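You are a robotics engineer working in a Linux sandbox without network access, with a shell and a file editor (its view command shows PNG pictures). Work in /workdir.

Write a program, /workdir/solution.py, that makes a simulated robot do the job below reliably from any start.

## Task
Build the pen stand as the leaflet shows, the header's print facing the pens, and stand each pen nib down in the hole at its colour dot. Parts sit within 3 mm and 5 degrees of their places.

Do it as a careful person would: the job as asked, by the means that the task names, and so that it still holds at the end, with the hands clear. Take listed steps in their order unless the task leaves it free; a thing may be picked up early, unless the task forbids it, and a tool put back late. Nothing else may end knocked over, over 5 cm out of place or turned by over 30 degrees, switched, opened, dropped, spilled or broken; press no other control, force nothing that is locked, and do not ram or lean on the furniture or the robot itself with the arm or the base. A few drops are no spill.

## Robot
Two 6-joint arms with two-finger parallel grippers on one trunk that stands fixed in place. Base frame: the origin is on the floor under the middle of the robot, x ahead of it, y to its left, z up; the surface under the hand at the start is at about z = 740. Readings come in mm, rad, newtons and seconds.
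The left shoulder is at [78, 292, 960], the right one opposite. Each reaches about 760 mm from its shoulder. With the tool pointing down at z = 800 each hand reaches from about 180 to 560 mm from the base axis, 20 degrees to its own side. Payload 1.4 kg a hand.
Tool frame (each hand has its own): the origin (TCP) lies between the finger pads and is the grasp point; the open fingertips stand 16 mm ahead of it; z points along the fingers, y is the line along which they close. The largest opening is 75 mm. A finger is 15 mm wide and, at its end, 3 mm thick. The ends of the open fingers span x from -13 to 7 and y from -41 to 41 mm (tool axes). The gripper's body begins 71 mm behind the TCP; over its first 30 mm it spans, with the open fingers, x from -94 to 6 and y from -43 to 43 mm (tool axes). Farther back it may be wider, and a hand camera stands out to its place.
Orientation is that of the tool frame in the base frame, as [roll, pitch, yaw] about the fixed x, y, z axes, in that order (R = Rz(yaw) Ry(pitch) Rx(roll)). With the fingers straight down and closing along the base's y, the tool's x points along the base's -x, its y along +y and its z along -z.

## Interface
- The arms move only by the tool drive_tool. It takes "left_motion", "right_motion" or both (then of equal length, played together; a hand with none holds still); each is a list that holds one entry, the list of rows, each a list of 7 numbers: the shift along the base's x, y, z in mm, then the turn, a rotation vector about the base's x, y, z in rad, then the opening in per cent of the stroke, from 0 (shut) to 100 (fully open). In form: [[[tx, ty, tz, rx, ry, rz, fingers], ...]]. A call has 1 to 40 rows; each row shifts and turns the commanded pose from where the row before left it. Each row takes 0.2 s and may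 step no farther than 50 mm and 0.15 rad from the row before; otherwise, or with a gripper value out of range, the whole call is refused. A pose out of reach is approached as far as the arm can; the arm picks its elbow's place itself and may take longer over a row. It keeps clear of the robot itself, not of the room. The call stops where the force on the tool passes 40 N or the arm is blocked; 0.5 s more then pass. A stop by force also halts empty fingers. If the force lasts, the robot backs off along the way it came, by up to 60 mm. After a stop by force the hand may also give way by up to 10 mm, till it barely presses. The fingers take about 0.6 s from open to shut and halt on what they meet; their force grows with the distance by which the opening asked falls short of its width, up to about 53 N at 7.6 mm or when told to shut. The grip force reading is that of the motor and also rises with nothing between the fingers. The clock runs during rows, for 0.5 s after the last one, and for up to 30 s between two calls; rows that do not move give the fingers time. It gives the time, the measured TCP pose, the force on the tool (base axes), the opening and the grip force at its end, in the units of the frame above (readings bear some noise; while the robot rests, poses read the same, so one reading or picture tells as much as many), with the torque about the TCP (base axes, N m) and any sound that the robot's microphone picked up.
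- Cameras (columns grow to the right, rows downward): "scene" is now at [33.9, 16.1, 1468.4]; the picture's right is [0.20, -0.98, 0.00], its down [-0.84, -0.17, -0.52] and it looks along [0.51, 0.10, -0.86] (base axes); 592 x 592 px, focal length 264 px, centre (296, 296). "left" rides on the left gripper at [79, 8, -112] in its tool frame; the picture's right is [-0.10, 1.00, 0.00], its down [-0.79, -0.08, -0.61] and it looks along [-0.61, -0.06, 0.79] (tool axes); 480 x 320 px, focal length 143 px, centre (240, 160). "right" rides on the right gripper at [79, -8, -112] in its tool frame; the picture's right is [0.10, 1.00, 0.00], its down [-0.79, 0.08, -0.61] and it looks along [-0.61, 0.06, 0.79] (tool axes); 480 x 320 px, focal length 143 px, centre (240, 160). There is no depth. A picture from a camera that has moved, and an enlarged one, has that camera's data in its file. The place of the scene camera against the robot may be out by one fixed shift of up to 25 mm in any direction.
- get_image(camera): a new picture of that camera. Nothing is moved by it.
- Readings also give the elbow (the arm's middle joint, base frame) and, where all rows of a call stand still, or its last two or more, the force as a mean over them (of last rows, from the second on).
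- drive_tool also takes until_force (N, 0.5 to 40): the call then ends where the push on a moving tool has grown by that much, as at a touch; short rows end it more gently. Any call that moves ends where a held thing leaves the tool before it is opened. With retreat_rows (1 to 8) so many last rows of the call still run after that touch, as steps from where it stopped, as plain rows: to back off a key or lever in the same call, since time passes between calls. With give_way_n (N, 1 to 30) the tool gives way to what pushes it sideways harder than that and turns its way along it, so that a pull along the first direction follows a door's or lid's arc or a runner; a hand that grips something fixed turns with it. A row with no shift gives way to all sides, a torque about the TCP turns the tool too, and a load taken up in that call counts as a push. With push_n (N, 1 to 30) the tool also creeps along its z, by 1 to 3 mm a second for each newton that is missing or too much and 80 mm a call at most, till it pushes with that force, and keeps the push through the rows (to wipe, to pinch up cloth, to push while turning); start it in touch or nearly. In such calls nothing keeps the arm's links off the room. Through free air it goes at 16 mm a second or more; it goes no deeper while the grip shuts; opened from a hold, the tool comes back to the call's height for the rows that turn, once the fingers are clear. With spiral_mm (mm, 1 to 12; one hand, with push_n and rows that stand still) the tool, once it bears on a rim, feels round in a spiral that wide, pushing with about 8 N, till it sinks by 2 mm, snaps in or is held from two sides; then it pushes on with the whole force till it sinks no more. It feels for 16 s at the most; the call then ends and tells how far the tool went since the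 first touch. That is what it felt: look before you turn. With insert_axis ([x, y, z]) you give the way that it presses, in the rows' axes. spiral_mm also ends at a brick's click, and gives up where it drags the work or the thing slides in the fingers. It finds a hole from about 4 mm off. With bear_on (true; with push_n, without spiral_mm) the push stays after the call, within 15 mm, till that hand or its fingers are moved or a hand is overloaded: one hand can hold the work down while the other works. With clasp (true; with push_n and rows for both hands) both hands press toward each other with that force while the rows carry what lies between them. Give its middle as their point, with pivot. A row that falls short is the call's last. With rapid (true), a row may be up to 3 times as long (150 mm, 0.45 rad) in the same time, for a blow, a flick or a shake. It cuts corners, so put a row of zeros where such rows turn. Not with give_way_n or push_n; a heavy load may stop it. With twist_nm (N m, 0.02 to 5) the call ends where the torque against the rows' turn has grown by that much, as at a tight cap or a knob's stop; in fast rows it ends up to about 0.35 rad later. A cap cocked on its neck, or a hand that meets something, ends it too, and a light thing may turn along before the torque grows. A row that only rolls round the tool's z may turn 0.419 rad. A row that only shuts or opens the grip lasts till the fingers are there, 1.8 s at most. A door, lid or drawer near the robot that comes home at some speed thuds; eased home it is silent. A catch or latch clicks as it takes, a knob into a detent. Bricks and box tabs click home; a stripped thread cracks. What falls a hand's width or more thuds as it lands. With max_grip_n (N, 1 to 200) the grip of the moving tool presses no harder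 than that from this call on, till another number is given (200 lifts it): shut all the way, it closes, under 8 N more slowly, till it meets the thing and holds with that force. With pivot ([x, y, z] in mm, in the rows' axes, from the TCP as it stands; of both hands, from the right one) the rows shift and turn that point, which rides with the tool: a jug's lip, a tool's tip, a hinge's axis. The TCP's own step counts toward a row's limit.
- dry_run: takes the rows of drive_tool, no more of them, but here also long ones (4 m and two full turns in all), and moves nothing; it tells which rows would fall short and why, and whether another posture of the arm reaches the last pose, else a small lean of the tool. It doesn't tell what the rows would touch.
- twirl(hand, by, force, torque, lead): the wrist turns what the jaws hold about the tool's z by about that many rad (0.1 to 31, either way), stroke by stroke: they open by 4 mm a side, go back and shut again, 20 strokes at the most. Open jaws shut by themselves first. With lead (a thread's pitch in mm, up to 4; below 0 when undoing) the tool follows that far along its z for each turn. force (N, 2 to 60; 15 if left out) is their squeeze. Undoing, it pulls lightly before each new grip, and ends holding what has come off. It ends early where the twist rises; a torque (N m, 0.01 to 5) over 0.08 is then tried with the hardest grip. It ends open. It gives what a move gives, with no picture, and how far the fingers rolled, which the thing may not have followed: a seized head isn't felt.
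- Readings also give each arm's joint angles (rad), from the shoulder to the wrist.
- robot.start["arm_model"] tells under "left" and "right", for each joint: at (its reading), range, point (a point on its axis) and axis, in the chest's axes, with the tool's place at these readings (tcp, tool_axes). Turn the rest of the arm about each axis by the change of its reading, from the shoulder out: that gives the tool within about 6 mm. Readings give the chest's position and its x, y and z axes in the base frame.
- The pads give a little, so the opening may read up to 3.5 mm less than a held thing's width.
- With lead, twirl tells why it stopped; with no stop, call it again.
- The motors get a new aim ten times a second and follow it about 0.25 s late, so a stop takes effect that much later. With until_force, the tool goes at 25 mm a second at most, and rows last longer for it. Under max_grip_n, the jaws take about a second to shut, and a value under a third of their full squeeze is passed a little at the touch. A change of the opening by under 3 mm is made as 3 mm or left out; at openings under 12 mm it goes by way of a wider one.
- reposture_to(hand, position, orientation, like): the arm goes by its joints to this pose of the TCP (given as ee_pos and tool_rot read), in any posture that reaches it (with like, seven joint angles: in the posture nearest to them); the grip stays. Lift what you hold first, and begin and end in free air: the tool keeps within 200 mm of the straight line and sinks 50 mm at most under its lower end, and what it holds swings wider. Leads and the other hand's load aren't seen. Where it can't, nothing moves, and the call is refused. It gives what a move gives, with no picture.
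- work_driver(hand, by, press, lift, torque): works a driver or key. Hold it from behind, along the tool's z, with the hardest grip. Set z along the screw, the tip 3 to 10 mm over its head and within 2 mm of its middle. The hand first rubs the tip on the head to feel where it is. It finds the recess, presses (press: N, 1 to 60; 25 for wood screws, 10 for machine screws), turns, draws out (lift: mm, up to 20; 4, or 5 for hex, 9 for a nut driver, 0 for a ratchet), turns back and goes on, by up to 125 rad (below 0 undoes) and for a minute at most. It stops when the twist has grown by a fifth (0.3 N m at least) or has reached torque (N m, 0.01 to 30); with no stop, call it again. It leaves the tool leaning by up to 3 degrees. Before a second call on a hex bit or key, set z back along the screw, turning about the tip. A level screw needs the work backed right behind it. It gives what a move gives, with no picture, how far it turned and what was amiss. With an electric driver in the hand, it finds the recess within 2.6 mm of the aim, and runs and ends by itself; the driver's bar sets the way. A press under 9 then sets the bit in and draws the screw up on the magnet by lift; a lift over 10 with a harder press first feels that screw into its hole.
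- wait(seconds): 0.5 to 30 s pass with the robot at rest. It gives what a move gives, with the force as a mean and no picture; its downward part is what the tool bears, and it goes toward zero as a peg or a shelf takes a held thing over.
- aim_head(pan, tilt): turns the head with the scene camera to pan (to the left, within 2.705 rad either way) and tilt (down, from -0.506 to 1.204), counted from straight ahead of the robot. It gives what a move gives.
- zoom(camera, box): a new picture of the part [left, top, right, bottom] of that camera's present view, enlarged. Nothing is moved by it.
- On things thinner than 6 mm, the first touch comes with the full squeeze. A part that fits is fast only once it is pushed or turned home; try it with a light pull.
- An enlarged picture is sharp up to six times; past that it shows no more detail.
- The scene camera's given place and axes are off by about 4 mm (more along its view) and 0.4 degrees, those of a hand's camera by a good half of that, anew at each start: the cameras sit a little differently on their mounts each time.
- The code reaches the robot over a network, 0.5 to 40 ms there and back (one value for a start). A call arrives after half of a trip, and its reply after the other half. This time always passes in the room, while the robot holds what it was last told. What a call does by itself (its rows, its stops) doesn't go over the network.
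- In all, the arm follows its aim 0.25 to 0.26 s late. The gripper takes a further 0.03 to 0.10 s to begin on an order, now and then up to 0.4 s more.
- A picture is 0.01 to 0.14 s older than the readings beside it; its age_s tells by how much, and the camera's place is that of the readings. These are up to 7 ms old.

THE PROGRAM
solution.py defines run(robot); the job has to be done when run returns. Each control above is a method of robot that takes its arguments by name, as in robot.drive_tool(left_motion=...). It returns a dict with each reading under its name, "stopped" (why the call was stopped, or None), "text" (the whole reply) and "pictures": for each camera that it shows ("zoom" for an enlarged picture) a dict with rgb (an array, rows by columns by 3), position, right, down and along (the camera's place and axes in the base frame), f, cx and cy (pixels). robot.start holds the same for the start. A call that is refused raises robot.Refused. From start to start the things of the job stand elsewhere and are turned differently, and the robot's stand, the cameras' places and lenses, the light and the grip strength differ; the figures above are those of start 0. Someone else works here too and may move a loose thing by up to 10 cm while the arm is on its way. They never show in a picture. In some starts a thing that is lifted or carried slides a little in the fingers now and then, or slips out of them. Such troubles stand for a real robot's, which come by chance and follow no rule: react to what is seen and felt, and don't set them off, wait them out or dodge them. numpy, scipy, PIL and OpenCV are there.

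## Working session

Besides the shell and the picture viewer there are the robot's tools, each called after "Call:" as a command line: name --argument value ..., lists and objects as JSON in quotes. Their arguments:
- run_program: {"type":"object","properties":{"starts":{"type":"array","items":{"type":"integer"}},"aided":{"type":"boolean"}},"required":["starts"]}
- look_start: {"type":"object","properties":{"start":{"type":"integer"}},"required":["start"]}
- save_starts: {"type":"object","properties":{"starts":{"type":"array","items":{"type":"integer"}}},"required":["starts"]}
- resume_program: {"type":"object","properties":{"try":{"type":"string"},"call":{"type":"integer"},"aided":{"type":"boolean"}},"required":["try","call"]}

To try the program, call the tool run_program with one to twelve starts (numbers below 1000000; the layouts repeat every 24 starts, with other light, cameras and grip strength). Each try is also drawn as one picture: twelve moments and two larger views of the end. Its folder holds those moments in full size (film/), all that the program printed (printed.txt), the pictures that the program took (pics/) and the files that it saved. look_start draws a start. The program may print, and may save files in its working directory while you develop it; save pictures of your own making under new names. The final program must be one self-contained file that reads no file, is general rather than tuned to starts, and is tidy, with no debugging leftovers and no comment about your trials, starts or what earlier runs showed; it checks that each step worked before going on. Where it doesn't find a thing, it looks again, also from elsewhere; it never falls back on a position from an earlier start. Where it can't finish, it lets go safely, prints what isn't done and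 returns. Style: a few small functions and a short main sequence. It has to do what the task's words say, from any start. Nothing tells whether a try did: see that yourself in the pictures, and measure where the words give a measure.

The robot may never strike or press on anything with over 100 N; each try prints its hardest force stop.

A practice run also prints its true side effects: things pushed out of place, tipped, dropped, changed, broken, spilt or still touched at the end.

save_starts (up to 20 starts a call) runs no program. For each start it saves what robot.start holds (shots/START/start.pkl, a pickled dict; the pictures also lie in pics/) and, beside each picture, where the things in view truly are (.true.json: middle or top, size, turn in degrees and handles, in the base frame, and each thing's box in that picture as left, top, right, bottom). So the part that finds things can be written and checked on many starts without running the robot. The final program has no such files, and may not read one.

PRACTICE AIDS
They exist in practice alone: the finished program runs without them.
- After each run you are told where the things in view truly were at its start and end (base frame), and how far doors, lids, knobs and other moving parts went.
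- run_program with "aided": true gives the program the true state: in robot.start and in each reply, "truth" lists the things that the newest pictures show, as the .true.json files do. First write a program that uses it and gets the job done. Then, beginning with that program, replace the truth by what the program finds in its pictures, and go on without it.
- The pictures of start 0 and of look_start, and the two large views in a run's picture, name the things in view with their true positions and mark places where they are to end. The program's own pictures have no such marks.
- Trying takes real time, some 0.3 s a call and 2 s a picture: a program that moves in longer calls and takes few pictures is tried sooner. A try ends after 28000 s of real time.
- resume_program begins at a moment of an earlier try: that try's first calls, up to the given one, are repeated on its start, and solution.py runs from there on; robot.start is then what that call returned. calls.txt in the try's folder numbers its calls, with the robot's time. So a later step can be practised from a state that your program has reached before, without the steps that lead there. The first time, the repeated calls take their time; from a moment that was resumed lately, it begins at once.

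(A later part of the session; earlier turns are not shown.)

Call:
run_program --starts '[12,13,14,15,16,17,18,19,20,21,22,23]' --aided true

```text
start 12: the program ran to its end; ended at 340 s after 189 calls; force stops 0; side effects: none; picture: runs/031_start12/film.png
truly, at the start (base frame, mm): pen stand base middle [501.0, -52.0, 751.0], turned -115.0 degrees; side panel middle [353.0, 162.0, 809.0], turned 27.0 degrees; side panel middle [402.0, 186.0, 809.0], turned -153.0 degrees; header board middle [456.0, 224.0, 871.0], turned -63.0 degrees; step block middle [300.0, -44.0, 763.0], turned 156.0 degrees; three-hole plate middle [398.0, -330.0, 757.0], turned -87.0 degrees; two-hole plate middle [318.0, -335.0, 757.0], turned -87.0 degrees; stick pen middle [491.0, -305.0, 820.0], turned -88.0 degrees; stick pen middle [493.0, -347.0, 820.0], turned -88.0 degrees; stick pen middle [495.0, -389.0, 820.0], turned -88.0 degrees; stick pen middle [497.0, -431.0, 820.0], turned -88.0 degrees; stick pen middle [499.0, -473.0, 820.0], turned -88.0 degrees; slotted block middle [403.0, 196.0, 753.0], turned -63.0 degrees; plate rest middle [358.0, -333.0, 747.0], turned -87.0 degrees; pen block middle [495.0, -387.0, 760.0], turned -87.0 degrees
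truly, at the end (base frame, mm): pen stand base middle [455.0, -72.0, 751.0], turned -83.0 degrees; side panel middle [455.0, -152.0, 805.0], turned -84.0 degrees; side panel middle [437.0, 7.0, 805.0], turned -83.0 degrees; header board middle [456.0, 224.0, 871.0], turned -63.0 degrees; step block middle [300.0, -44.0, 763.0], turned 156.0 degrees; three-hole plate middle [398.0, -330.0, 757.0], turned -87.0 degrees; two-hole plate middle [318.0, -335.0, 757.0], turned -87.0 degrees; stick pen middle [491.0, -305.0, 820.0], turned -88.0 degrees; stick pen middle [493.0, -347.0, 820.0], turned -88.0 degrees; stick pen middle [495.0, -389.0, 820.0], turned -88.0 degrees; stick pen middle [497.0, -431.0, 820.0], turned -88.0 degrees; stick pen middle [499.0, -473.0, 820.0], turned -88.0 degrees; plate rest middle [358.0, -333.0, 747.0], turned -87.0 degrees; short ruler middle [353.0, 753.0, 842.0], turned 84.0 degrees; long ruler middle [458.0, 737.0, 867.0], turned -96.0 degrees; pen block middle [495.0, -387.0, 760.0], turned -87.0 degrees
Taking stock, as test drop.
panels done

start 13: the program ran to its end; ended at 495 s after 256 calls; force stops 0; side effects: none; picture: runs/031_start13/film.png
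truly, at the start (base frame, mm): pen stand base middle [451.0, -35.0, 751.0], turned -169.0 degrees; side panel middle [409.0, 201.0, 809.0], turned 23.0 degrees; side panel middle [461.0, 221.0, 809.0], turned -157.0 degrees; header board middle [518.0, 254.0, 871.0], turned -67.0 degrees; step block middle [275.0, -34.0, 763.0], turned 111.0 degrees; three-hole plate middle [372.0, -259.0, 757.0], turned -99.0 degrees; two-hole plate middle [293.0, -246.0, 757.0], turned -99.0 degrees; stick pen middle [509.0, -263.0, 820.0], turned -69.0 degrees; stick pen middle [524.0, -302.0, 820.0], turned -69.0 degrees; stick pen middle [539.0, -341.0, 820.0], turned -69.0 degrees; stick pen middle [555.0, -380.0, 820.0], turned -69.0 degrees; stick pen middle [570.0, -419.0, 820.0], turned -69.0 degrees; slotted block middle [462.0, 231.0, 753.0], turned -67.0 degrees; plate rest middle [332.0, -253.0, 747.0], turned -99.0 degrees; pen block middle [538.0, -339.0, 760.0], turned -69.0 degrees
truly, at the end (base frame, mm): pen stand base middle [405.0, -20.0, 751.0], turned -75.0 degrees; side panel middle [418.0, -99.0, 805.0], turned -75.0 degrees; side panel middle [371.0, 56.0, 764.0], turned -78.0 degrees; header board middle [518.0, 254.0, 871.0], turned -67.0 degrees; step block middle [275.0, -34.0, 763.0], turned 111.0 degrees; three-hole plate middle [372.0, -259.0, 757.0], turned -99.0 degrees; two-hole plate middle [293.0, -246.0, 757.0], turned -99.0 degrees; stick pen middle [509.0, -263.0, 820.0], turned -69.0 degrees; stick pen middle [524.0, -302.0, 820.0], turned -69.0 degrees; stick pen middle [539.0, -341.0, 820.0], turned -69.0 degrees; stick pen middle [555.0, -380.0, 820.0], turned -69.0 degrees; stick pen middle [570.0, -419.0, 820.0], turned -69.0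 degrees; plate rest middle [332.0, -253.0, 747.0], turned -99.0 degrees; short ruler middle [353.0, 803.0, 842.0], turned 84.0 degrees; long ruler middle [458.0, 787.0, 867.0], turned -96.0 degrees
Taking stock, as the base is not where it was.
Taking stock, as test drop.
Taking stock, as test drop.
Taking stock, as no hand can take the left side panel to its place.
Taking stock, as no hand can take the left side panel to its place.
Taking stock, as no hand can take the left side panel to its place.
Taking stock, as no hand can take the left side panel to its place.
Taking stock, as no hand can take the left side panel to its place.
Taking stock, as no hand can take the left side panel to its place.
Not done: left side panel, step block, header, front plate, back plate, pen, pen, pen, pen, pen

start 14: the program ran to its end; ended at 355 s after 205 calls; force stops 0; side effects: none; picture: runs/031_start14/film.png
truly, at the start (base frame, mm): pen stand base middle [422.0, -42.0, 751.0], turned 159.0 degrees; side panel middle [319.0, 270.0, 809.0], turned -11.0 degrees; side panel middle [372.0, 257.0, 809.0], turned 169.0 degrees; header board middle [438.0, 253.0, 871.0], turned -101.0 degrees; step block middle [245.0, 71.0, 763.0], turned 70.0 degrees; three-hole plate middle [332.0, -342.0, 757.0], turned -96.0 degrees; two-hole plate middle [253.0, -334.0, 757.0], turned -96.0 degrees; stick pen middle [442.0, -264.0, 820.0], turned -76.0 degrees; stick pen middle [452.0, -305.0, 820.0], turned -76.0 degrees; stick pen middle [462.0, -346.0, 820.0], turned -76.0 degrees; stick pen middle [472.0, -386.0, 820.0], turned -76.0 degrees; stick pen middle [482.0, -427.0, 820.0], turned -76.0 degrees; plate rest middle [293.0, -338.0, 747.0], turned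 -96.0 degrees; pen block middle [461.0, -344.0, 760.0], turned -76.0 degrees; slotted block middle [379.0, 265.0, 753.0], turned -101.0 degrees
truly, at the end (base frame, mm): pen stand base middle [424.0, -28.0, 751.0], turned -83.0 degrees; side panel middle [424.0, -108.0, 805.0], turned -83.0 degrees; side panel middle [405.0, 51.0, 805.0], turned -83.0 degrees; header board middle [438.0, 253.0, 871.0], turned -101.0 degrees; step block middle [245.0, 71.0, 763.0], turned 70.0 degrees; three-hole plate middle [332.0, -342.0, 757.0], turned -96.0 degrees; two-hole plate middle [253.0, -334.0, 757.0], turned -96.0 degrees; stick pen middle [442.0, -264.0, 820.0], turned -76.0 degrees; stick pen middle [452.0, -305.0, 820.0], turned -76.0 degrees; stick pen middle [462.0, -346.0, 820.0], turned -76.0 degrees; stick pen middle [472.0, -386.0, 820.0], turned -76.0 degrees; stick pen middle [482.0, -427.0, 820.0], turned -76.0 degrees; plate rest middle [293.0, -338.0, 747.0], turned -96.0 degrees; slotted block middle [379.0, 265.0, 753.0], turned -101.0 degrees; short ruler middle [303.0, 803.0, 842.0], turned 84.0 degrees; pen block middle [461.0, -344.0, 760.0], turned -76.0 degrees
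Taking stock, as test drop.
panels done

start 15: the program ran to its end; ended at 486 s after 252 calls; force stops 0; side effects: none; picture: runs/031_start15/film.png
truly, at the start (base frame, mm): pen stand base middle [468.0, 96.0, 751.0], turned -25.0 degrees; side panel middle [317.0, 393.0, 809.0], turned -8.0 degrees; side panel middle [372.0, 384.0, 809.0], turned 172.0 degrees; header board middle [438.0, 384.0, 871.0], turned -98.0 degrees; step block middle [288.0, 52.0, 763.0], turned 85.0 degrees; three-hole plate middle [404.0, -126.0, 757.0], turned -87.0 degrees; two-hole plate middle [324.0, -129.0, 757.0], turned -87.0 degrees; stick pen middle [528.0, -70.0, 820.0], turned -102.0 degrees; stick pen middle [520.0, -111.0, 820.0], turned -102.0 degrees; stick pen middle [511.0, -153.0, 820.0], turned -102.0 degrees; stick pen middle [502.0, -194.0, 820.0], turned -102.0 degrees; stick pen middle [493.0, -235.0, 820.0], turned -102.0 degrees; slotted block middle [378.0, 392.0, 753.0], turned -98.0 degrees; plate rest middle [364.0, -127.0, 747.0], turned -87.0 degrees; pen block middle [511.0, -151.0, 760.0], turned -102.0 degrees
truly, at the end (base frame, mm): pen stand base middle [474.0, 135.0, 751.0], turned -84.0 degrees; side panel middle [473.0, 54.0, 805.0], turned -84.0 degrees; side panel middle [536.0, 230.0, 764.0], turned -104.0 degrees; header board middle [438.0, 384.0, 871.0], turned -98.0 degrees; step block middle [286.0, 52.0, 763.0], turned 86.0 degrees; three-hole plate middle [404.0, -126.0, 757.0], turned -87.0 degrees; two-hole plate middle [324.0, -129.0, 757.0], turned -87.0 degrees; stick pen middle [528.0, -70.0, 820.0], turned -102.0 degrees; stick pen middle [520.0, -111.0, 820.0], turned -102.0 degrees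; stick pen middle [511.0, -153.0, 820.0], turned -102.0 degrees; stick pen middle [502.0, -194.0, 820.0], turned -102.0 degrees; stick pen middle [493.0, -235.0, 820.0], turned -102.0 degrees; slotted block middle [378.0, 392.0, 753.0], turned -98.0 degrees
Taking stock, as test drop.
Taking stock, as test drop.
Taking stock, as no hand can take the left side panel to its place.
Taking stock, as no hand can take the left side panel to its place.
Taking stock, as no hand can take the left side panel to its place.
Taking stock, as no hand can take the left side panel to its place.
Taking stock, as no hand can take the left side panel to its place.
Taking stock, as no hand can take the left side panel to its place.
Not done: left side panel, step block, header, front plate, back plate, pen, pen, pen, pen, pen

start 16: the program ran to its end; ended at 364 s after 185 calls; force stops 0; side effects: none; picture: runs/031_start16/film.png
truly, at the start (base frame, mm): pen stand base middle [453.0, -60.0, 751.0], turned -103.0 degrees; side panel middle [354.0, 207.0, 809.0], turned 13.0 degrees; side panel middle [408.0, 217.0, 809.0], turned -167.0 degrees; header board middle [469.0, 241.0, 871.0], turned -77.0 degrees; step block middle [268.0, -125.0, 763.0], turned 31.0 degrees; three-hole plate middle [339.0, -319.0, 757.0], turned -84.0 degrees; two-hole plate middle [259.0, -327.0, 757.0], turned -84.0 degrees; stick pen middle [461.0, -311.0, 820.0], turned -95.0 degrees; stick pen middle [457.0, -353.0, 820.0], turned -95.0 degrees; stick pen middle [453.0, -394.0, 820.0], turned -95.0 degrees; stick pen middle [449.0, -436.0, 820.0], turned -95.0 degrees; stick pen middle [445.0, -478.0, 820.0], turned -96.0 degrees; plate rest middle [299.0, -323.0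, 747.0], turned -84.0 degrees; slotted block middle [411.0, 227.0, 753.0], turned -77.0 degrees; pen block middle [453.0, -393.0, 760.0], turned -95.0 degrees
truly, at the end (base frame, mm): pen stand base middle [422.0, -45.0, 751.0], turned -83.0 degrees; side panel middle [422.0, -126.0, 805.0], turned -84.0 degrees; side panel middle [317.0, 134.0, 760.0], turned 13.0 degrees; header board middle [462.0, 240.0, 871.0], turned -77.0 degrees; step block middle [268.0, -125.0, 763.0], turned 31.0 degrees; three-hole plate middle [339.0, -319.0, 757.0], turned -84.0 degrees; two-hole plate middle [259.0, -327.0, 757.0], turned -84.0 degrees; stick pen middle [461.0, -311.0, 820.0], turned -95.0 degrees; stick pen middle [457.0, -353.0, 820.0], turned -95.0 degrees; stick pen middle [453.0, -394.0, 820.0], turned -95.0 degrees; stick pen middle [449.0, -436.0, 820.0], turned -95.0 degrees; stick pen middle [445.0, -478.0, 820.0], turned -96.0 degrees; plate rest middle [299.0, -323.0, 747.0], turned -84.0 degrees; short ruler middle [303.0, 753.0, 842.0], turned 84.0 degrees; long ruler middle [408.0, 737.0, 867.0], turned -96.0 degrees; pen block middle [453.0, -393.0, 760.0], turned -95.0 degrees
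Taking stock, as test drop.
Taking stock, as no hand can take the left side panel to its place.
Taking stock, as no hand can take the left side panel to its place.
Taking stock, as no hand can take the left side panel to its place.
Taking stock, as no hand can take the left side panel to its place.
Taking stock, as no hand can take the left side panel to its place.
Taking stock, as no hand can take the left side panel to its place.
Not done: left side panel, step block, header, front plate, back plate, pen, pen, pen, pen, pen

start 17: the program ran to its end; ended at 158 s after 75 calls; force stops 0; side effects: none; picture: runs/031_start17/film.png
truly, at the start (base frame, mm): pen stand base middle [441.0, -82.0, 751.0], turned 164.0 degrees; side panel middle [272.0, 164.0, 809.0], turned -14.0 degrees; side panel middle [325.0, 149.0, 809.0], turned 166.0 degrees; header board middle [390.0, 142.0, 871.0], turned -104.0 degrees; step block middle [222.0, -152.0, 763.0], turned -86.0 degrees; three-hole plate middle [319.0, -393.0, 757.0], turned -96.0 degrees; two-hole plate middle [240.0, -384.0, 757.0], turned -96.0 degrees; stick pen middle [517.0, -281.0, 820.0], turned -115.0 degrees; stick pen middle [500.0, -319.0, 820.0], turned -115.0 degrees; stick pen middle [482.0, -357.0, 820.0], turned -115.0 degrees; stick pen middle [465.0, -395.0, 820.0], turned -115.0 degrees; stick pen middle [447.0, -434.0, 820.0], turned -115.0 degrees; slotted block middle [332.0, 157.0, 753.0], turned -104.0 degrees; plate rest middle [279.0, -388.0, 747.0], turned -96.0 degrees; pen block middle [483.0, -356.0, 760.0], turned -115.0 degrees
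truly, at the end (base frame, mm): pen stand base middle [441.0, -82.0, 751.0], turned 164.0 degrees; side panel middle [272.0, 164.0, 809.0], turned -14.0 degrees; side panel middle [325.0, 149.0, 809.0], turned 166.0 degrees; header board middle [390.0, 142.0, 871.0], turned -104.0 degrees; step block middle [251.0, -140.0, 763.0], turned -90.0 degrees; three-hole plate middle [319.0, -393.0, 757.0], turned -96.0 degrees; two-hole plate middle [240.0, -384.0, 757.0], turned -96.0 degrees; stick pen middle [517.0, -281.0, 820.0], turned -115.0 degrees; stick pen middle [500.0, -319.0, 820.0], turned -115.0 degrees; stick pen middle [482.0, -357.0, 820.0], turned -115.0 degrees; stick pen middle [465.0, -395.0, 820.0], turned -115.0 degrees; stick pen middle [447.0, -434.0, 820.0], turned -115.0 degrees; plate rest middle [279.0, -388.0, 747.0], turned -96.0 degrees; pen block middle [483.0, -356.0, 760.0], turned -115.0 degrees; slotted block middle [332.0, 157.0, 753.0], turned -104.0 degrees; leaflet middle [674.0, -118.0, 873.0], turned -89.0 degrees
Taking stock, as the left hand finds no free way.
Taking stock, as the left hand finds no free way.
Taking stock, as the left hand finds no free way.
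Taking stock, as the left hand finds no free way.
Taking stock, as the left hand finds no free way.
Taking stock, as the left hand finds no free way.
Not done: right side panel, left side panel, step block, header, front plate, back plate, pen, pen, pen, pen, pen

start 18: the program ran to its end; ended at 340 s after 214 calls; force stops 0; side effects: none; picture: runs/031_start18/film.png
truly, at the start (base frame, mm): pen stand base middle [476.0, 100.0, 751.0], turned -179.0 degrees; side panel middle [452.0, 321.0, 809.0], turned 9.0 degrees; side panel middle [506.0, 327.0, 809.0], turned -171.0 degrees; header board middle [570.0, 346.0, 871.0], turned -81.0 degrees; step block middle [374.0, -72.0, 763.0], turned 131.0 degrees; three-hole plate middle [433.0, -293.0, 757.0], turned -101.0 degrees; two-hole plate middle [355.0, -278.0, 757.0], turned -101.0 degrees; stick pen middle [542.0, -141.0, 820.0], turned -88.0 degrees; stick pen middle [544.0, -182.0, 820.0], turned -88.0 degrees; stick pen middle [545.0, -224.0, 820.0], turned -88.0 degrees; stick pen middle [547.0, -266.0, 820.0], turned -88.0 degrees; stick pen middle [548.0, -308.0, 820.0], turned -88.0 degrees; plate rest middle [394.0, -285.0, 747.0], turned -101.0 degrees; slotted block middle [510.0, 337.0, 753.0], turned -81.0 degrees; pen block middle [545.0, -223.0, 760.0], turned -88.0 degrees
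truly, at the end (base frame, mm): pen stand base middle [457.0, 75.0, 751.0], turned -84.0 degrees; side panel middle [457.0, -5.0, 805.0], turned -84.0 degrees; side panel middle [533.0, 149.0, 761.0], turned -174.0 degrees; header board middle [570.0, 346.0, 871.0], turned -81.0 degrees; step block middle [374.0, -72.0, 763.0], turned 131.0 degrees; three-hole plate middle [433.0, -293.0, 757.0], turned -101.0 degrees; two-hole plate middle [355.0, -278.0, 757.0], turned -101.0 degrees; stick pen middle [542.0, -141.0, 820.0], turned -88.0 degrees; stick pen middle [544.0, -182.0, 820.0], turned -88.0 degrees; stick pen middle [545.0, -224.0, 820.0], turned -88.0 degrees; stick pen middle [547.0, -266.0, 820.0], turned -88.0 degrees; stick pen middle [548.0, -308.0, 820.0], turned -88.0 degrees; plate rest middle [394.0, -285.0, 747.0], turned -101.0 degrees; slotted block middle [510.0, 337.0, 753.0], turned -81.0 degrees
Taking stock, as the base is not where it was.
Taking stock, as test drop.
Taking stock, as no hand can take the left side panel to its place.
Taking stock, as no hand can take the left side panel to its place.
Taking stock, as no hand can take the left side panel to its place.
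Taking stock, as no hand can take the left side panel to its place.
Taking stock, as no hand can take the left side panel to its place.
Taking stock, as no hand can take the left side panel to its place.
Not done: left side panel, step block, header, front plate, back plate, pen, pen, pen, pen, pen

start 19: the program ran to its end; ended at 377 s after 205 calls; force stops 0; side effects: none; picture: runs/031_start19/film.png
truly, at the start (base frame, mm): pen stand base middle [461.0, 9.0, 751.0], turned 97.0 degrees; side panel middle [452.0, 310.0, 809.0], turned 4.0 degrees; side panel middle [507.0, 312.0, 809.0], turned -176.0 degrees; header board middle [572.0, 326.0, 871.0], turned -86.0 degrees; step block middle [302.0, 56.0, 763.0], turned -53.0 degrees; three-hole plate middle [384.0, -284.0, 757.0], turned -106.0 degrees; two-hole plate middle [307.0, -262.0, 757.0], turned -106.0 degrees; stick pen middle [511.0, -184.0, 820.0], turned -98.0 degrees; stick pen middle [505.0, -226.0, 820.0], turned -98.0 degrees; stick pen middle [499.0, -267.0, 820.0], turned -98.0 degrees; stick pen middle [493.0, -309.0, 820.0], turned -98.0 degrees; stick pen middle [487.0, -350.0, 820.0], turned -98.0 degrees; plate rest middle [345.0, -273.0, 747.0], turned -106.0 degrees; pen block middle [499.0, -265.0, 760.0], turned -98.0 degrees; leaflet middle [696.0, -77.0, 873.0], turned -81.0 degrees; slotted block middle [512.0, 321.0, 753.0], turned -86.0 degrees
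truly, at the end (base frame, mm): pen stand base middle [442.0, 89.0, 751.0], turned -76.0 degrees; side panel middle [453.0, 9.0, 805.0], turned -76.0 degrees; side panel middle [414.0, 164.0, 805.0], turned -76.0 degrees; header board middle [572.0, 326.0, 871.0], turned -86.0 degrees; step block middle [329.0, 12.0, 763.0], turned -51.0 degrees; three-hole plate middle [384.0, -284.0, 757.0], turned -106.0 degrees; two-hole plate middle [307.0, -262.0, 757.0], turned -106.0 degrees; stick pen middle [511.0, -184.0, 820.0], turned -98.0 degrees; stick pen middle [505.0, -226.0, 820.0], turned -98.0 degrees; stick pen middle [499.0, -267.0, 820.0], turned -98.0 degrees; stick pen middle [493.0, -309.0, 820.0], turned -98.0 degrees; stick pen middle [487.0, -350.0, 820.0], turned -98.0 degrees; plate rest middle [345.0, -273.0, 747.0], turned -106.0 degrees
Taking stock, as the step block is not where it was.
Taking stock, as test drop.
Taking stock, as test drop.
panels done

start 20: the program ran to its end; ended at 395 s after 225 calls; force stops 0; side effects: none; picture: runs/031_start20/film.png
truly, at the start (base frame, mm): pen stand base middle [440.0, 89.0, 751.0], turned 175.0 degrees; side panel middle [284.0, 333.0, 809.0], turned 26.0 degrees; side panel middle [335.0, 355.0, 809.0], turned -154.0 degrees; header board middle [390.0, 392.0, 871.0], turned -64.0 degrees; step block middle [245.0, 65.0, 763.0], turned -108.0 degrees; three-hole plate middle [321.0, -222.0, 757.0], turned -99.0 degrees; two-hole plate middle [242.0, -210.0, 757.0], turned -99.0 degrees; stick pen middle [491.0, -172.0, 820.0], turned -105.0 degrees; stick pen middle [480.0, -213.0, 820.0], turned -105.0 degrees; stick pen middle [469.0, -254.0, 820.0], turned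 -105.0 degrees; stick pen middle [459.0, -294.0, 820.0], turned -105.0 degrees; stick pen middle [448.0, -335.0, 820.0], turned -105.0 degrees; slotted block middle [335.0, 366.0, 753.0], turned -64.0 degrees; plate rest middle [281.0, -216.0, 747.0], turned -99.0 degrees; pen block middle [470.0, -252.0, 760.0], turned -105.0 degrees; leaflet middle [702.0, 170.0, 873.0], turned -94.0 degrees
truly, at the end (base frame, mm): pen stand base middle [400.0, 57.0, 751.0], turned -84.0 degrees; side panel middle [399.0, -24.0, 805.0], turned -84.0 degrees; side panel middle [383.0, 135.0, 805.0], turned -85.0 degrees; header board middle [389.0, 392.0, 871.0], turned -64.0 degrees; step block middle [245.0, 65.0, 763.0], turned -108.0 degrees; three-hole plate middle [321.0, -222.0, 757.0], turned -99.0 degrees; two-hole plate middle [242.0, -210.0, 757.0], turned -99.0 degrees; stick pen middle [491.0, -172.0, 820.0], turned -105.0 degrees; stick pen middle [480.0, -213.0, 820.0], turned -105.0 degrees; stick pen middle [469.0, -254.0, 820.0], turned -105.0 degrees; stick pen middle [459.0, -294.0, 820.0], turned -105.0 degrees; stick pen middle [448.0, -335.0, 820.0], turned -105.0 degrees; slotted block middle [335.0, 366.0, 753.0], turned -64.0 degrees; plate rest middle [281.0, -216.0, 747.0], turned -99.0 degrees; pen block middle [470.0, -252.0, 760.0], turned -105.0 degrees
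Taking stock, as test drop.
Taking stock, as test drop.
panels done

start 21: the program ran to its end; ended at 404 s after 224 calls; force stops 0; side effects: none; picture: runs/031_start21/film.png
truly, at the start (base frame, mm): pen stand base middle [493.0, 47.0, 751.0], turned -169.0 degrees; side panel middle [334.0, 273.0, 809.0], turned -20.0 degrees; side panel middle [385.0, 252.0, 809.0], turned 160.0 degrees; header board middle [450.0, 239.0, 871.0], turned -110.0 degrees; step block middle [317.0, 8.0, 763.0], turned 95.0 degrees; three-hole plate middle [468.0, -207.0, 757.0], turned -82.0 degrees; two-hole plate middle [388.0, -218.0, 757.0], turned -82.0 degrees; stick pen middle [561.0, -109.0, 820.0], turned -91.0 degrees; stick pen middle [561.0, -151.0, 820.0], turned -91.0 degrees; stick pen middle [560.0, -193.0, 820.0], turned -91.0 degrees; stick pen middle [559.0, -277.0, 820.0], turned -91.0 degrees; plate rest middle [428.0, -213.0, 747.0], turned -82.0 degrees; slotted block middle [393.0, 259.0, 753.0], turned -110.0 degrees; pen block middle [560.0, -191.0, 760.0], turned -91.0 degrees
truly, at the end (base frame, mm): pen stand base middle [411.0, 16.0, 751.0], turned -84.0 degrees; side panel middle [410.0, -64.0, 805.0], turned -84.0 degrees; side panel middle [476.0, 131.0, 763.0], turned 4.0 degrees; header board middle [450.0, 239.0, 871.0], turned -110.0 degrees; step block middle [301.0, -288.0, 763.0], turned 90.0 degrees; three-hole plate middle [468.0, -207.0, 757.0], turned -82.0 degrees; two-hole plate middle [388.0, -218.0, 757.0], turned -82.0 degrees; stick pen middle [561.0, -109.0, 820.0], turned -91.0 degrees; stick pen middle [561.0, -151.0, 820.0], turned -91.0 degrees; stick pen middle [560.0, -193.0,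 820.0], turned -91.0 degrees; stick pen middle [560.0, -235.0, 820.0], turned -91.0 degrees; stick pen middle [559.0, -277.0, 820.0], turned -91.0 degrees; slotted block middle [393.0, 259.0, 753.0], turned -110.0 degrees; short ruler middle [353.0, 853.0, 842.0], turned 84.0 degrees; plate rest middle [428.0, -213.0, 747.0], turned -82.0 degrees
Taking stock, as test drop.
Taking stock, as no hand can take the left side panel to its place.
Taking stock, as no hand can take the left side panel to its place.
Taking stock, as no hand can take the left side panel to its place.
Taking stock, as no hand can take the left side panel to its place.
Taking stock, as no hand can take the left side panel to its place.
Taking stock, as no hand can take the left side panel to its place.
Not done: left side panel, step block, header, front plate, back plate, pen, pen, pen, pen, pen

start 22: the program ran to its end; ended at 324 s after 187 calls; force stops 0; side effects: none; picture: runs/031_start22/film.png
truly, at the start (base frame, mm): pen stand base middle [431.0, 92.0, 751.0], turned -79.0 degrees; side panel middle [352.0, 339.0, 809.0], turned 7.0 degrees; side panel middle [407.0, 344.0, 809.0], turned -173.0 degrees; header board middle [471.0, 360.0, 871.0], turned -83.0 degrees; step block middle [255.0, 71.0, 763.0], turned -30.0 degrees; three-hole plate middle [366.0, -258.0, 757.0], turned -101.0 degrees; two-hole plate middle [288.0, -242.0, 757.0], turned -101.0 degrees; stick pen middle [470.0, -133.0, 820.0], turned -78.0 degrees; stick pen middle [479.0, -174.0, 820.0], turned -78.0 degrees; stick pen middle [488.0, -215.0, 820.0], turned -78.0 degrees; stick pen middle [496.0, -256.0, 820.0], turned -78.0 degrees; stick pen middle [505.0, -297.0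, 820.0], turned -78.0 degrees; plate rest middle [327.0, -250.0, 747.0], turned -101.0 degrees; slotted block middle [411.0, 353.0, 753.0], turned -83.0 degrees; pen block middle [487.0, -213.0, 760.0], turned -78.0 degrees; leaflet middle [702.0, 150.0, 873.0], turned -79.0 degrees
truly, at the end (base frame, mm): pen stand base middle [439.0, 64.0, 751.0], turned -84.0 degrees; side panel middle [438.0, -16.0, 805.0], turned -84.0 degrees; side panel middle [422.0, 143.0, 805.0], turned -84.0 degrees; header board middle [471.0, 360.0, 871.0], turned -84.0 degrees; step block middle [255.0, 71.0, 763.0], turned -30.0 degrees; three-hole plate middle [366.0, -258.0, 757.0], turned -101.0 degrees; two-hole plate middle [288.0, -242.0, 757.0], turned -101.0 degrees; stick pen middle [470.0, -133.0, 820.0], turned -78.0 degrees; stick pen middle [479.0, -174.0, 820.0], turned -78.0 degrees; stick pen middle [488.0, -215.0, 820.0], turned -78.0 degrees; stick pen middle [496.0, -256.0, 820.0], turned -78.0 degrees; stick pen middle [505.0, -297.0, 820.0], turned -78.0 degrees; slotted block middle [411.0, 353.0, 753.0], turned -84.0 degrees; plate rest middle [327.0, -250.0, 747.0], turned -101.0 degrees
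Taking stock, as test drop.
panels done

start 23: the program ran to its end; ended at 239 s after 141 calls; force stops 0; side effects: none; picture: runs/031_start23/film.png
truly, at the start (base frame, mm): pen stand base middle [489.0, 49.0, 751.0], turned -78.0 degrees; side panel middle [430.0, 313.0, 809.0], turned 7.0 degrees; side panel middle [485.0, 318.0, 809.0], turned -173.0 degrees; header board middle [549.0, 335.0, 871.0], turned -83.0 degrees; step block middle [319.0, 50.0, 763.0], turned -110.0 degrees; three-hole plate middle [381.0, -203.0, 757.0], turned -93.0 degrees; two-hole plate middle [301.0, -198.0, 757.0], turned -93.0 degrees; stick pen middle [557.0, -167.0, 820.0], turned -107.0 degrees; stick pen middle [544.0, -207.0, 820.0], turned -107.0 degrees; stick pen middle [519.0, -287.0, 820.0], turned -107.0 degrees; stick pen middle [507.0, -327.0, 820.0], turned -107.0 degrees; plate rest middle [341.0, -200.0, 747.0], turned -93.0 degrees; pen block middle [532.0, -245.0, 760.0], turned -107.0 degrees; slotted block middle [489.0, 327.0, 753.0], turned -83.0 degrees
truly, at the end (base frame, mm): pen stand base middle [443.0, 93.0, 751.0], turned -93.0 degrees; side panel middle [429.0, 13.0, 805.0], turned -94.0 degrees; side panel middle [438.0, 173.0, 805.0], turned -93.0 degrees; header board middle [549.0, 335.0, 871.0], turned -83.0 degrees; step block middle [319.0, 50.0, 763.0], turned -110.0 degrees; three-hole plate middle [381.0, -203.0, 757.0], turned -93.0 degrees; two-hole plate middle [301.0, -198.0, 757.0], turned -93.0 degrees; stick pen middle [557.0, -167.0, 820.0], turned -107.0 degrees; stick pen middle [544.0, -207.0, 820.0], turned -107.0 degrees; stick pen middle [532.0, -247.0, 820.0], turned -107.0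 degrees; stick pen middle [519.0, -287.0, 820.0], turned -107.0 degrees; stick pen middle [507.0, -327.0, 820.0], turned -107.0 degrees; plate rest middle [341.0, -200.0, 747.0], turned -93.0 degrees; slotted block middle [489.0, 327.0, 753.0], turned -83.0 degrees
Taking stock, as test drop.
panels done
```

```bash
cd /workdir; grep -v "layout\|no plan\|^find\|review" runs/031_start17/log.txt | cut -c1-180 | sed -n 1,70p; for s in 13 18; do grep -B8 -m1 "TROUBLE" runs/031_start$s/log.txt | cut -c1-180; done;  grep -B8 -m1 "TROUBLE" runs/028_start6/log.txt | cut -c1-180
```

```text
   route left 1 30 60 58
   route right 1 30 60 58
survey [  20.2   -18.7  1453.45    0.03   -0.03   -0.  ] [0.94 0.93 0.56 0.9  0.   0.88 0.9  0.91 0.97 0.95 0.92 0.72 0.77 0.73 0.77 0.79]
   route left 1 45 58 60
  look 1 :96 :94 all 97 z 1.8
mount [ 0.66  0.03  5.86 -0.    0.03  0.03]
  look 2 base:96 rack:81 plater:84 penblo:84 rights:96 leftsi:95 header:96 frontp:95 backpl:98 pen:87 pen:90 pen:90 pen:93 pen:91 all 92 z 1.3
bias left [ 0.45  0.03  0.12 -0.78 -0.01 -2.44] [-6.19 -5.97 -1.1 ]
   route right 1 45 59 60
  look 3 :94 :92 all 94 z 2.8
mount [-2.09  3.45  0.88 -0.04 -0.    0.03]
  look 4 base:89 rack:95 plater:59 penblo:98 rights:97 leftsi:95 header:94 frontp:95 backpl:97 pen:77 pen:98 pen:95 pen:91 pen:81 all 92 z 1.3
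bias right [-0.38  0.04  0.2   0.49  0.42  2.54] [-3.56 -5.36 -0.87]
PICK step block left 0.25 [ 20.   0.  32.   0. 170.   0.] (np.int64(52), np.int64(92))
   route right 1 30 60 56
   route left 2 22 60 2
  look 5 stepbl:89/96 all 89/96 z 2.3
    settle left [ 1.04 -0.11  0.15  0.27  0.08 -0.12] 1.1 [0. 0. 0. 0. 0. 0.]
  look 6 stepbl:91/95 all 91/95 z 0.9
    settle left [ 0.96 -0.14  0.31  0.03  0.23 -0.25] 1.1 [0. 0. 0. 0. 0. 0.]
   at grasp [ 0.96 -0.14  0.31  0.03  0.23 -0.25]
   width step block 41.7
    settle left [ 1.49 -1.62  1.79  0.34  0.32 -0.12] 2.9 [0. 0. 0. 0. 0. 0.]
  look 7 stepbl:91/93 all 91/93 z 0.7
   in hand [-0.67  0.13  0.   -0.14 -0.51  0.19] 41.7
   route left 1 22 6 25
   watch 5 [np.float64(0.443), np.float64(0.461), np.float64(0.462)] False
   route right 1 22 57 42
  look 8 stepbl:84/95/95 all 84/95/95 z 1.6
   part off 25 [ 4.22  4.96 -9.16  0.67 -1.31  0.28] in hand [-0.71  0.08 -0.23 -0.06 -0.5   0.15]
    settle left [ 1.34 -1.59  3.63  0.34  0.36  0.08] 4.7 [0. 0. 0. 0. 0. 0.]
    settle left [ 2.28 -0.69  2.55  0.19  0.31 -0.09] 3.9 [-0.07 -0.41  0.03 -0.01  0.14  0.02]
    settle left [ 1.24  0.52  0.69 -0.09  0.38 -0.09] 1.9 [-0.06 -0.44 -0.22  0.11  0.18  0.01]
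  look 9 stepbl:84/94/94 all 84/94/94 z 1.0
   part off 14 [ 1.4  -1.5   2.64 -0.18 -0.34  0.14] in hand [-0.71  0.09 -0.27 -0.07 -0.52  0.16]
    lower (0, 0, 0) [ 1.15 -0.91  1.01  0.22 -0.04 -0.22] -1.2
  look 10 stepbl:81/94/93 all 81/94/93 z 0.9
   part off 0 [-1.54 -0.28  0.61  0.07  0.2   0.28] in hand [-0.7   0.11 -0.21 -0.06 -0.55  0.15]
  look 11 stepbl:94/94/93 all 94/94/93 z 1.5
SEATED step block [-2.6  -0.69  0.07  0.14  0.19 -0.09]
STROKE base right [  0.  55.  32. 180.  -0.   0.] 41 41 [ 420. -100.  740.    0.    0.  -84.]
   route left None 30 19 60
   route left None 15.0 19 60
TROUBLE the left hand finds no free way call 62
   route left None 30 19 60
   route left None 15.0 19 60
TROUBLE the left hand finds no free way call 64
   route left None 30 18 60
   route left None 15.0 18 60
TROUBLE the left hand finds no free way call 66
   route left None 30 18 60
   route left None 15.0 18 60
TROUBLE the left hand finds no free way call 68
   route left None 30 17 60
   route left None 15.0 17 60
TROUBLE the left hand finds no free way call 70
   route left None 30 17 60
   route left None 15.0 17 60
TROUBLE the left hand finds no free way call 72
   route left None 30 16 60
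   route left None 15.0 16 60
   route right 2 30 16 56
   no plan for right side panel
   layout [420.   0. 740.  -0.  -0. -93.] 0
STROKE base right [   3.42   55.     31.4  -177.27    0.     31.26] 47 47 [400. -20. 740.   0.   0. -75.]
   route left 1 30 60 53
   route right 1 22 60 35
  look 5 base:4/16 all 4/16 z 1.5
   SUSPECTS ['base', 'right hand']
  look 6 base:6/15 all 6/15 z 2.6
TROUBLE the base is not where it was call 31
   route left 1 22 60 35
  look 5 base:98/96 all 98/96 z 2.1
    settle left [ 2.19 -2.37  1.46  0.1   0.07 -0.28] 3.6 [0. 0. 0. 0. 0. 0.]
    settle left [-2.07  3.29 -1.01 -0.24  0.05  0.04] 4.1 [ 0.02  0.09 -0.66  0.45  0.   -0.19]
    settle left [-0.39  0.2  -0.04  0.09  0.18  0.04] 0.4 [ 0.01 -0.05 -0.2   0.23 -0.08 -0.2 ]
  look 6 base:9/16 all 9/16 z 0.6
   SUSPECTS ['base', 'left hand']
  look 7 base:23/21 all 23/21 z 3.1
TROUBLE the base is not where it was call 36
  look 11 stepbl:95/95/96 all 95/95/96 z 2.2
SEATED step block [-1.11 -0.11 -0.72  0.29  0.08  0.67]
STROKE base left [  0.  55.  32.   0. 180.   0.] 34 34 [400. 140. 740.  -0.  -0. -93.]
   route right 2 30 60 60
   route left 1 22 22 37
  look 12 base:6/6 all 6/6 z 2.2
   SUSPECTS ['base', 'left hand']
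  look 13 base:6/6 all 6/6 z 1.2
TROUBLE the base is not where it was call 68
```

```bash
cd /workdir && ls && wc -l src/* && cat build.py && cat src/see.py
```

```text
__pycache__
build.py
fitkin.py
inhand.py
leaf.pkl
lk.py
mont.py
pic.py
pics
resume.py
runs
shots
solution.py
src
start0
tab.py
tab.txt
   236 src/arm.py
   173 src/cell.py
    29 src/dbg.py
    55 src/dev.py
   324 src/job.py
   145 src/kin.py
    66 src/log.py
   293 src/plan.py
   220 src/see.py
   236 src/shapes.py
   213 src/shapes_old.py
    49 src/study.py
   225 src/vis.py
   226 src/vis_old.py
  2490 total
import sys,re
# python3 build.py [final] [extra files]
args=sys.argv[1:]; final='final' in args; extra=[a for a in args if a!='final']
import os
parts=[f for f in ['kin','shapes','vis','arm','cell','plan','see','job'] if os.path.exists(f'/workdir/src/{f}.py')]
s=''.join(open(f'/workdir/src/{f}.py').read() for f in parts)
if final: s='\n'.join(l for l in s.split('\n') if '#DBG' not in l)
else: s+='\n'+open('/workdir/src/dbg.py').read()+'\n'+open('/workdir/src/log.py').read()+''.join('\n'+open(f).read() for f in extra)
compile(s,'solution.py','exec'); open('/workdir/solution.py','w').write(s); print(s.count('\n'),'lines')


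# ---------------------------------------------------------------- moving about and looking

def go(cell, arm, q, margin=22, polite=False):
    """Take an arm to joint readings by a free way. The other arm makes room if it has to."""
    beside = np.concatenate([*arm.other.solids(arm.other.q, arm.other.width)])
    obstacles = np.concatenate([cell.obstacles(arm.load), beside])
    for least in (margin, margin / 2)[:1 + polite] if arm.room(q, beside) > 25 else ():
        route = Router(arm, q, obstacles, least).route()
        log('   route', arm.hand, route and len(route), least, round(arm.room(arm.q, obstacles)), round(arm.room(q, obstacles)))  #DBG
        if route:
            return arm.sweep(route)
    if polite:
        raise Trouble(f'the {arm.name} finds no free way')
    park(cell, arm.other)
    go(cell, arm, q, margin, polite=True)


def park(cell, *arms):
    """Take arms out of the scene camera's view of the table."""
    for arm in arms:
        if np.abs(PARKED - arm.q).max() > 0.1:
            go(cell, arm, PARKED, 30, polite=True)


def watch(cell, arm, part, slot=None):
    """Put a hand's camera where it sees a part well, and the slot that it is to go into."""
    for q in plan_watch(cell, arm, part, slot):
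        with contextlib.suppress(Trouble):
            return q is arm.q or go(cell, arm, q, polite=True)


def likeness(view, thing, scene):
    """How well the picture's colour at a thing agrees with the thing's own, from 0 to 1."""
    colour = view.colour(apply(thing.T, thing.shape.spots), scene, thing)
    return np.exp(-(norm(chroma(colour) - chroma(thing.tint)) / 0.14) ** 2)


def best_pose(cell, thing, view, poses):
    """Try a thing, with what it holds, in each of the poses, and leave it in the one that fits the picture best. Gives a score."""
    group, scene, ranked = cell.group(thing), cell.scene(), []
    for thing.local in poses:
        thing.doubt = spread(0, 0)
        thing.stir(14)
        fit = Fit([view.camera.parent, thing], scene).add(view, *group)
        hits = np.concatenate([e.hits & (view.taken[tuple(e.uv.astype(int).clip(0, view.size - 1).T[::-1])] == 0) for e in fit.sets])
        colour = 0.4 + 0.6 * np.mean([likeness(view, t, scene) for t in group if t.tint is not None] or 1)
        hits &= not thing.fallen or gap(thing.shape.at(thing.T), cell.obstacles(thing)) > -14
        ranked.append((colour * (2 * hits.sum() - len(hits)), colour * hits.sum() / (len(hits) + 8), len(ranked), thing.local))
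        fit.undo()
    _, score, _, thing.local = max(ranked)
    log('find', thing.name, view.camera.name, np.round(sorted(r[:2] for r in ranked)[::-1][:4], 2).tolist(), p6(thing.T))  #DBG
    return score


def tell_ends(view, pen):
    """Tell a lying pen's nib from its cap by the bands of colour along it: table, nib, grip, barrel, cap, table."""
    def misfit(T):
        bands = np.take((0, 1, 2, 3, 2, 0), np.searchsorted((2, 12.3, 48, 118, 148), apply(inv(T), line)[:, 2]))
        return sum(np.abs(colours[bands == k] - np.median(colours[bands == k], 0)).sum() for k in range(4))

    line = np.arange(-22, 170, 0.5)[:, None] * Z
    colours = view.sample(view.project(apply(pen.T, line))[None])[0]
    log('   ends', [round(min(misfit(pose((0, 0, z), rx(a)) @ back(74)) for z in range(54, 95))) for a in (0, np.pi)])  #DBG
    pen.local = pen.local @ min((pose((0, 0, z), rx(a)) @ back(74) for z in range(54, 95) for a in (0, np.pi)), key=misfit)


def guesses(cell, thing, view):
    """Where a picture of the table suggests that a thing is. What has fallen may also lie on a holder, or be in its slot."""
    poses, eye = scan_table(view, cell.group(thing), thing.rests, thing.yaws), view.camera.T[:3, 3]
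    if not thing.fallen:
        return poses
    return poses + [pose((eye - T[:3, 3]) * 24 / (eye[2] - T[2, 3])) @ T for T in poses] + [thing.berth.T, thing.place.T]


def locate(cell, thing, camera):
    """Search one camera's view of the table for a thing, and make sure in a close view. Tells whether it is found."""
    def shoot(points):
        view = cell.shoot(camera, points)
        view.discount([t for t in cell.things if t not in cell.group(thing)], (cell.leaflet, cell.header))
        return view

    table = shoot(TABLE_TOP)
    if camera is cell.eye and cell.backdrop:
        table.discount_old(cell.backdrop)
    if best_pose(cell, thing, table, guesses(cell, thing, table)) < 0.35:
        return False
    spot = min((thing.T @ inv(rest) for rest in thing.rests), key=lambda T: -T[2, 2])
    poses = [thing.T] + [spot @ turn @ rest for turn in HALF_TURNS for rest in thing.rests]
    close = shoot(corners(*cell.group(thing)))
    score = best_pose(cell, thing, close, poses)
    if thing in cell.pens and thing.T[2, 2] < 0.8:
        tell_ends(close, thing)
    return score > 0.5


def find(cell, thing):
    """Search the whole table for a thing: with the scene camera, then with the camera of each free hand."""
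    for arm in [None] + [arm for arm in cell.arms if not arm.load]:
        thing.local = AWAY
        park(cell, *cell.arms)
        if arm:
            go(cell, arm, LOOKOUT, 45)
        if locate(cell, thing, arm.camera if arm else cell.eye):
            return park(cell, *cell.arms)
    thing.local = AWAY
    raise Trouble(f'the {thing.name} is not to be seen')


def survey(cell):
    """Find everything, and set the scene camera right by the things' known sizes and the level table."""
    holders = [thing for thing in cell.things if thing.parent is None]
    for thing in holders:
        find(cell, thing)
    holders.remove(cell.leaflet)
    for part in cell.parts:
        if part.parent:
            part.doubt = spread((1, 1, 0.2), np.multiply(part.wobble, 5) + (0, 0, 0.5))
    fit = Fit([cell.head, *holders, *(part for part in cell.parts if part.parent)], cell.things)
    for thing in holders:
        view = cell.shoot(cell.eye, corners(*cell.group(thing)))
        for member in cell.group(thing):
            fit.add(view, member)
    fit.keep()
    log('survey', p6(cell.head.T), np.round([fit.support(t) for t in cell.things], 2))  #DBG
    cell.head.doubt, cell.rack.home, cell.backdrop = spread(0, 0), cell.rack.T, cell.shoot(cell.eye, TABLE_TOP)
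    cell.front = corners(*cell.things)[:, 0].min() - 15
    cell.backdrop.blank([thing for thing in cell.things if thing is not cell.leaflet])


def calibrate(cell, arm):
    """Find how a hand's camera sits against the fingers, and how far the arm's readings are out."""
    go(cell, arm, LOOKOUT, 45)
    fingers = list(arm.fingers.values())
    view = cell.shoot(arm.camera, np.vstack([apply(f.T, f.shape.samples[:, :3]) for f in fingers]))
    fit = Fit([arm.camera], []).add(view, *fingers)
    snap(cell, fit); log('mount', p6(inv(arm.mount) @ arm.camera.local))  #DBG
    fit.keep()
    things = [t for t in cell.things if t not in (cell.block, cell.leaflet)]
    fit = Fit([arm], cell.scene()).add(cell.shoot(arm.camera, corners(*things, cell.leaflet)), *things)
    snap(cell, fit)  #DBG
    if fit.support(*things) < 0.55:
        fit.undo()
        raise Trouble(f'the camera of the {arm.name} does not show the table as expected')
    fit.keep()
    arm.calibrated = True
    log('bias', arm.hand, np.degrees(arm.bias[:6]), arm.bias[6:])  #DBG


def measure(cell, arms, *groups, around=None):
    """Measure groups of things, and with them the arms, in new pictures from the scene camera and the hands' cameras.

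    What doesn't agree is searched for more widely, and a view that still doesn't is left out. The first of each group has to show.
    """
    def fit_to(views):
        fit = Fit([*arms, *things], cell.scene())
        for group, view in itertools.product(groups, views):
            fit.add(view, *group)
        snap(cell, fit)  #DBG
        return fit, [view for view in views if fit.support(*things, view=view, unseen=0.8) > 0.62]

    things = [thing for group in groups for thing in group]
    views = [cell.shoot(camera, corners(*things) if around is None else around) for camera in [cell.eye] + [arm.camera for arm in arms]]
    for body in (*arms, *things):
        body.stir(1)
    fit, good = fit_to(views)
    suspects = [t for t in things if fit.support(t, unseen=0.8) < 0.52] + [arm for arm, view in zip(arms, views[1:]) if view not in good]
    if suspects:
        log('   SUSPECTS', [b.name for b in suspects])  #DBG
        fit.undo()
        for body in suspects:
            body.stir(7)
        fit, good = fit_to(views)
    if 0 < len(good) < len(views):
        log('   DROPPED', [v.camera.name for v in views if v not in good])  #DBG
        fit.undo()
        fit, good = fit_to(good)
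    missing = [group[0] for group in groups if fit.support(group[0]) < 0.3 or not good]
    if missing:
        fit.undo()
        raise Trouble(f'the {missing[0].name} is not where it was')
    fit.keep()
    return fit


def inspect(cell, part):
    """See from two sides how a fallen part lies; it may have fallen into its place."""
    arm = min((arm for arm in cell.arms if not arm.load), key=lambda arm: SIGN[arm.hand] * part.T[1, 3])
    watch(cell, arm, part)
    measure(cell, [arm], cell.group(cell.base), [part])
    log('FALLEN', part.name, p6(part.T), apply(part.T, part.shape.middle))  #DBG
    if max(offset(part.T, part.place.T, part.guides)) < 3:
        part.sit(part.place)
    park(cell, arm)


def confirm(cell, thing):
    """See that a thing is where it is thought to be, and that its parts are still in it."""
    if thing.fallen:
        return inspect(cell, thing)
    fit = measure(cell, [], cell.group(thing))
    for part in cell.group(thing)[1:]:
        log('   review', part.name, round(fit.support(part, unseen=0.8), 2))  #DBG
        if fit.support(part, unseen=0.8) < 0.25:
            part.come_loose(AWAY)


def review(cell):
    """Look at all that stands or lies loose, and search for what is not where it was. What is lost may cover something else."""
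    for thing in (thing for thing in cell.things if thing.local is AWAY):
        with contextlib.suppress(Trouble):
            find(cell, thing)
    for thing in (thing for thing in cell.things if thing.parent is None and thing is not cell.leaflet):
        if thing.local is not AWAY:
            with contextlib.suppress(Trouble):
                confirm(cell, thing)
                continue
        find(cell, thing)
        confirm(cell, thing)
```

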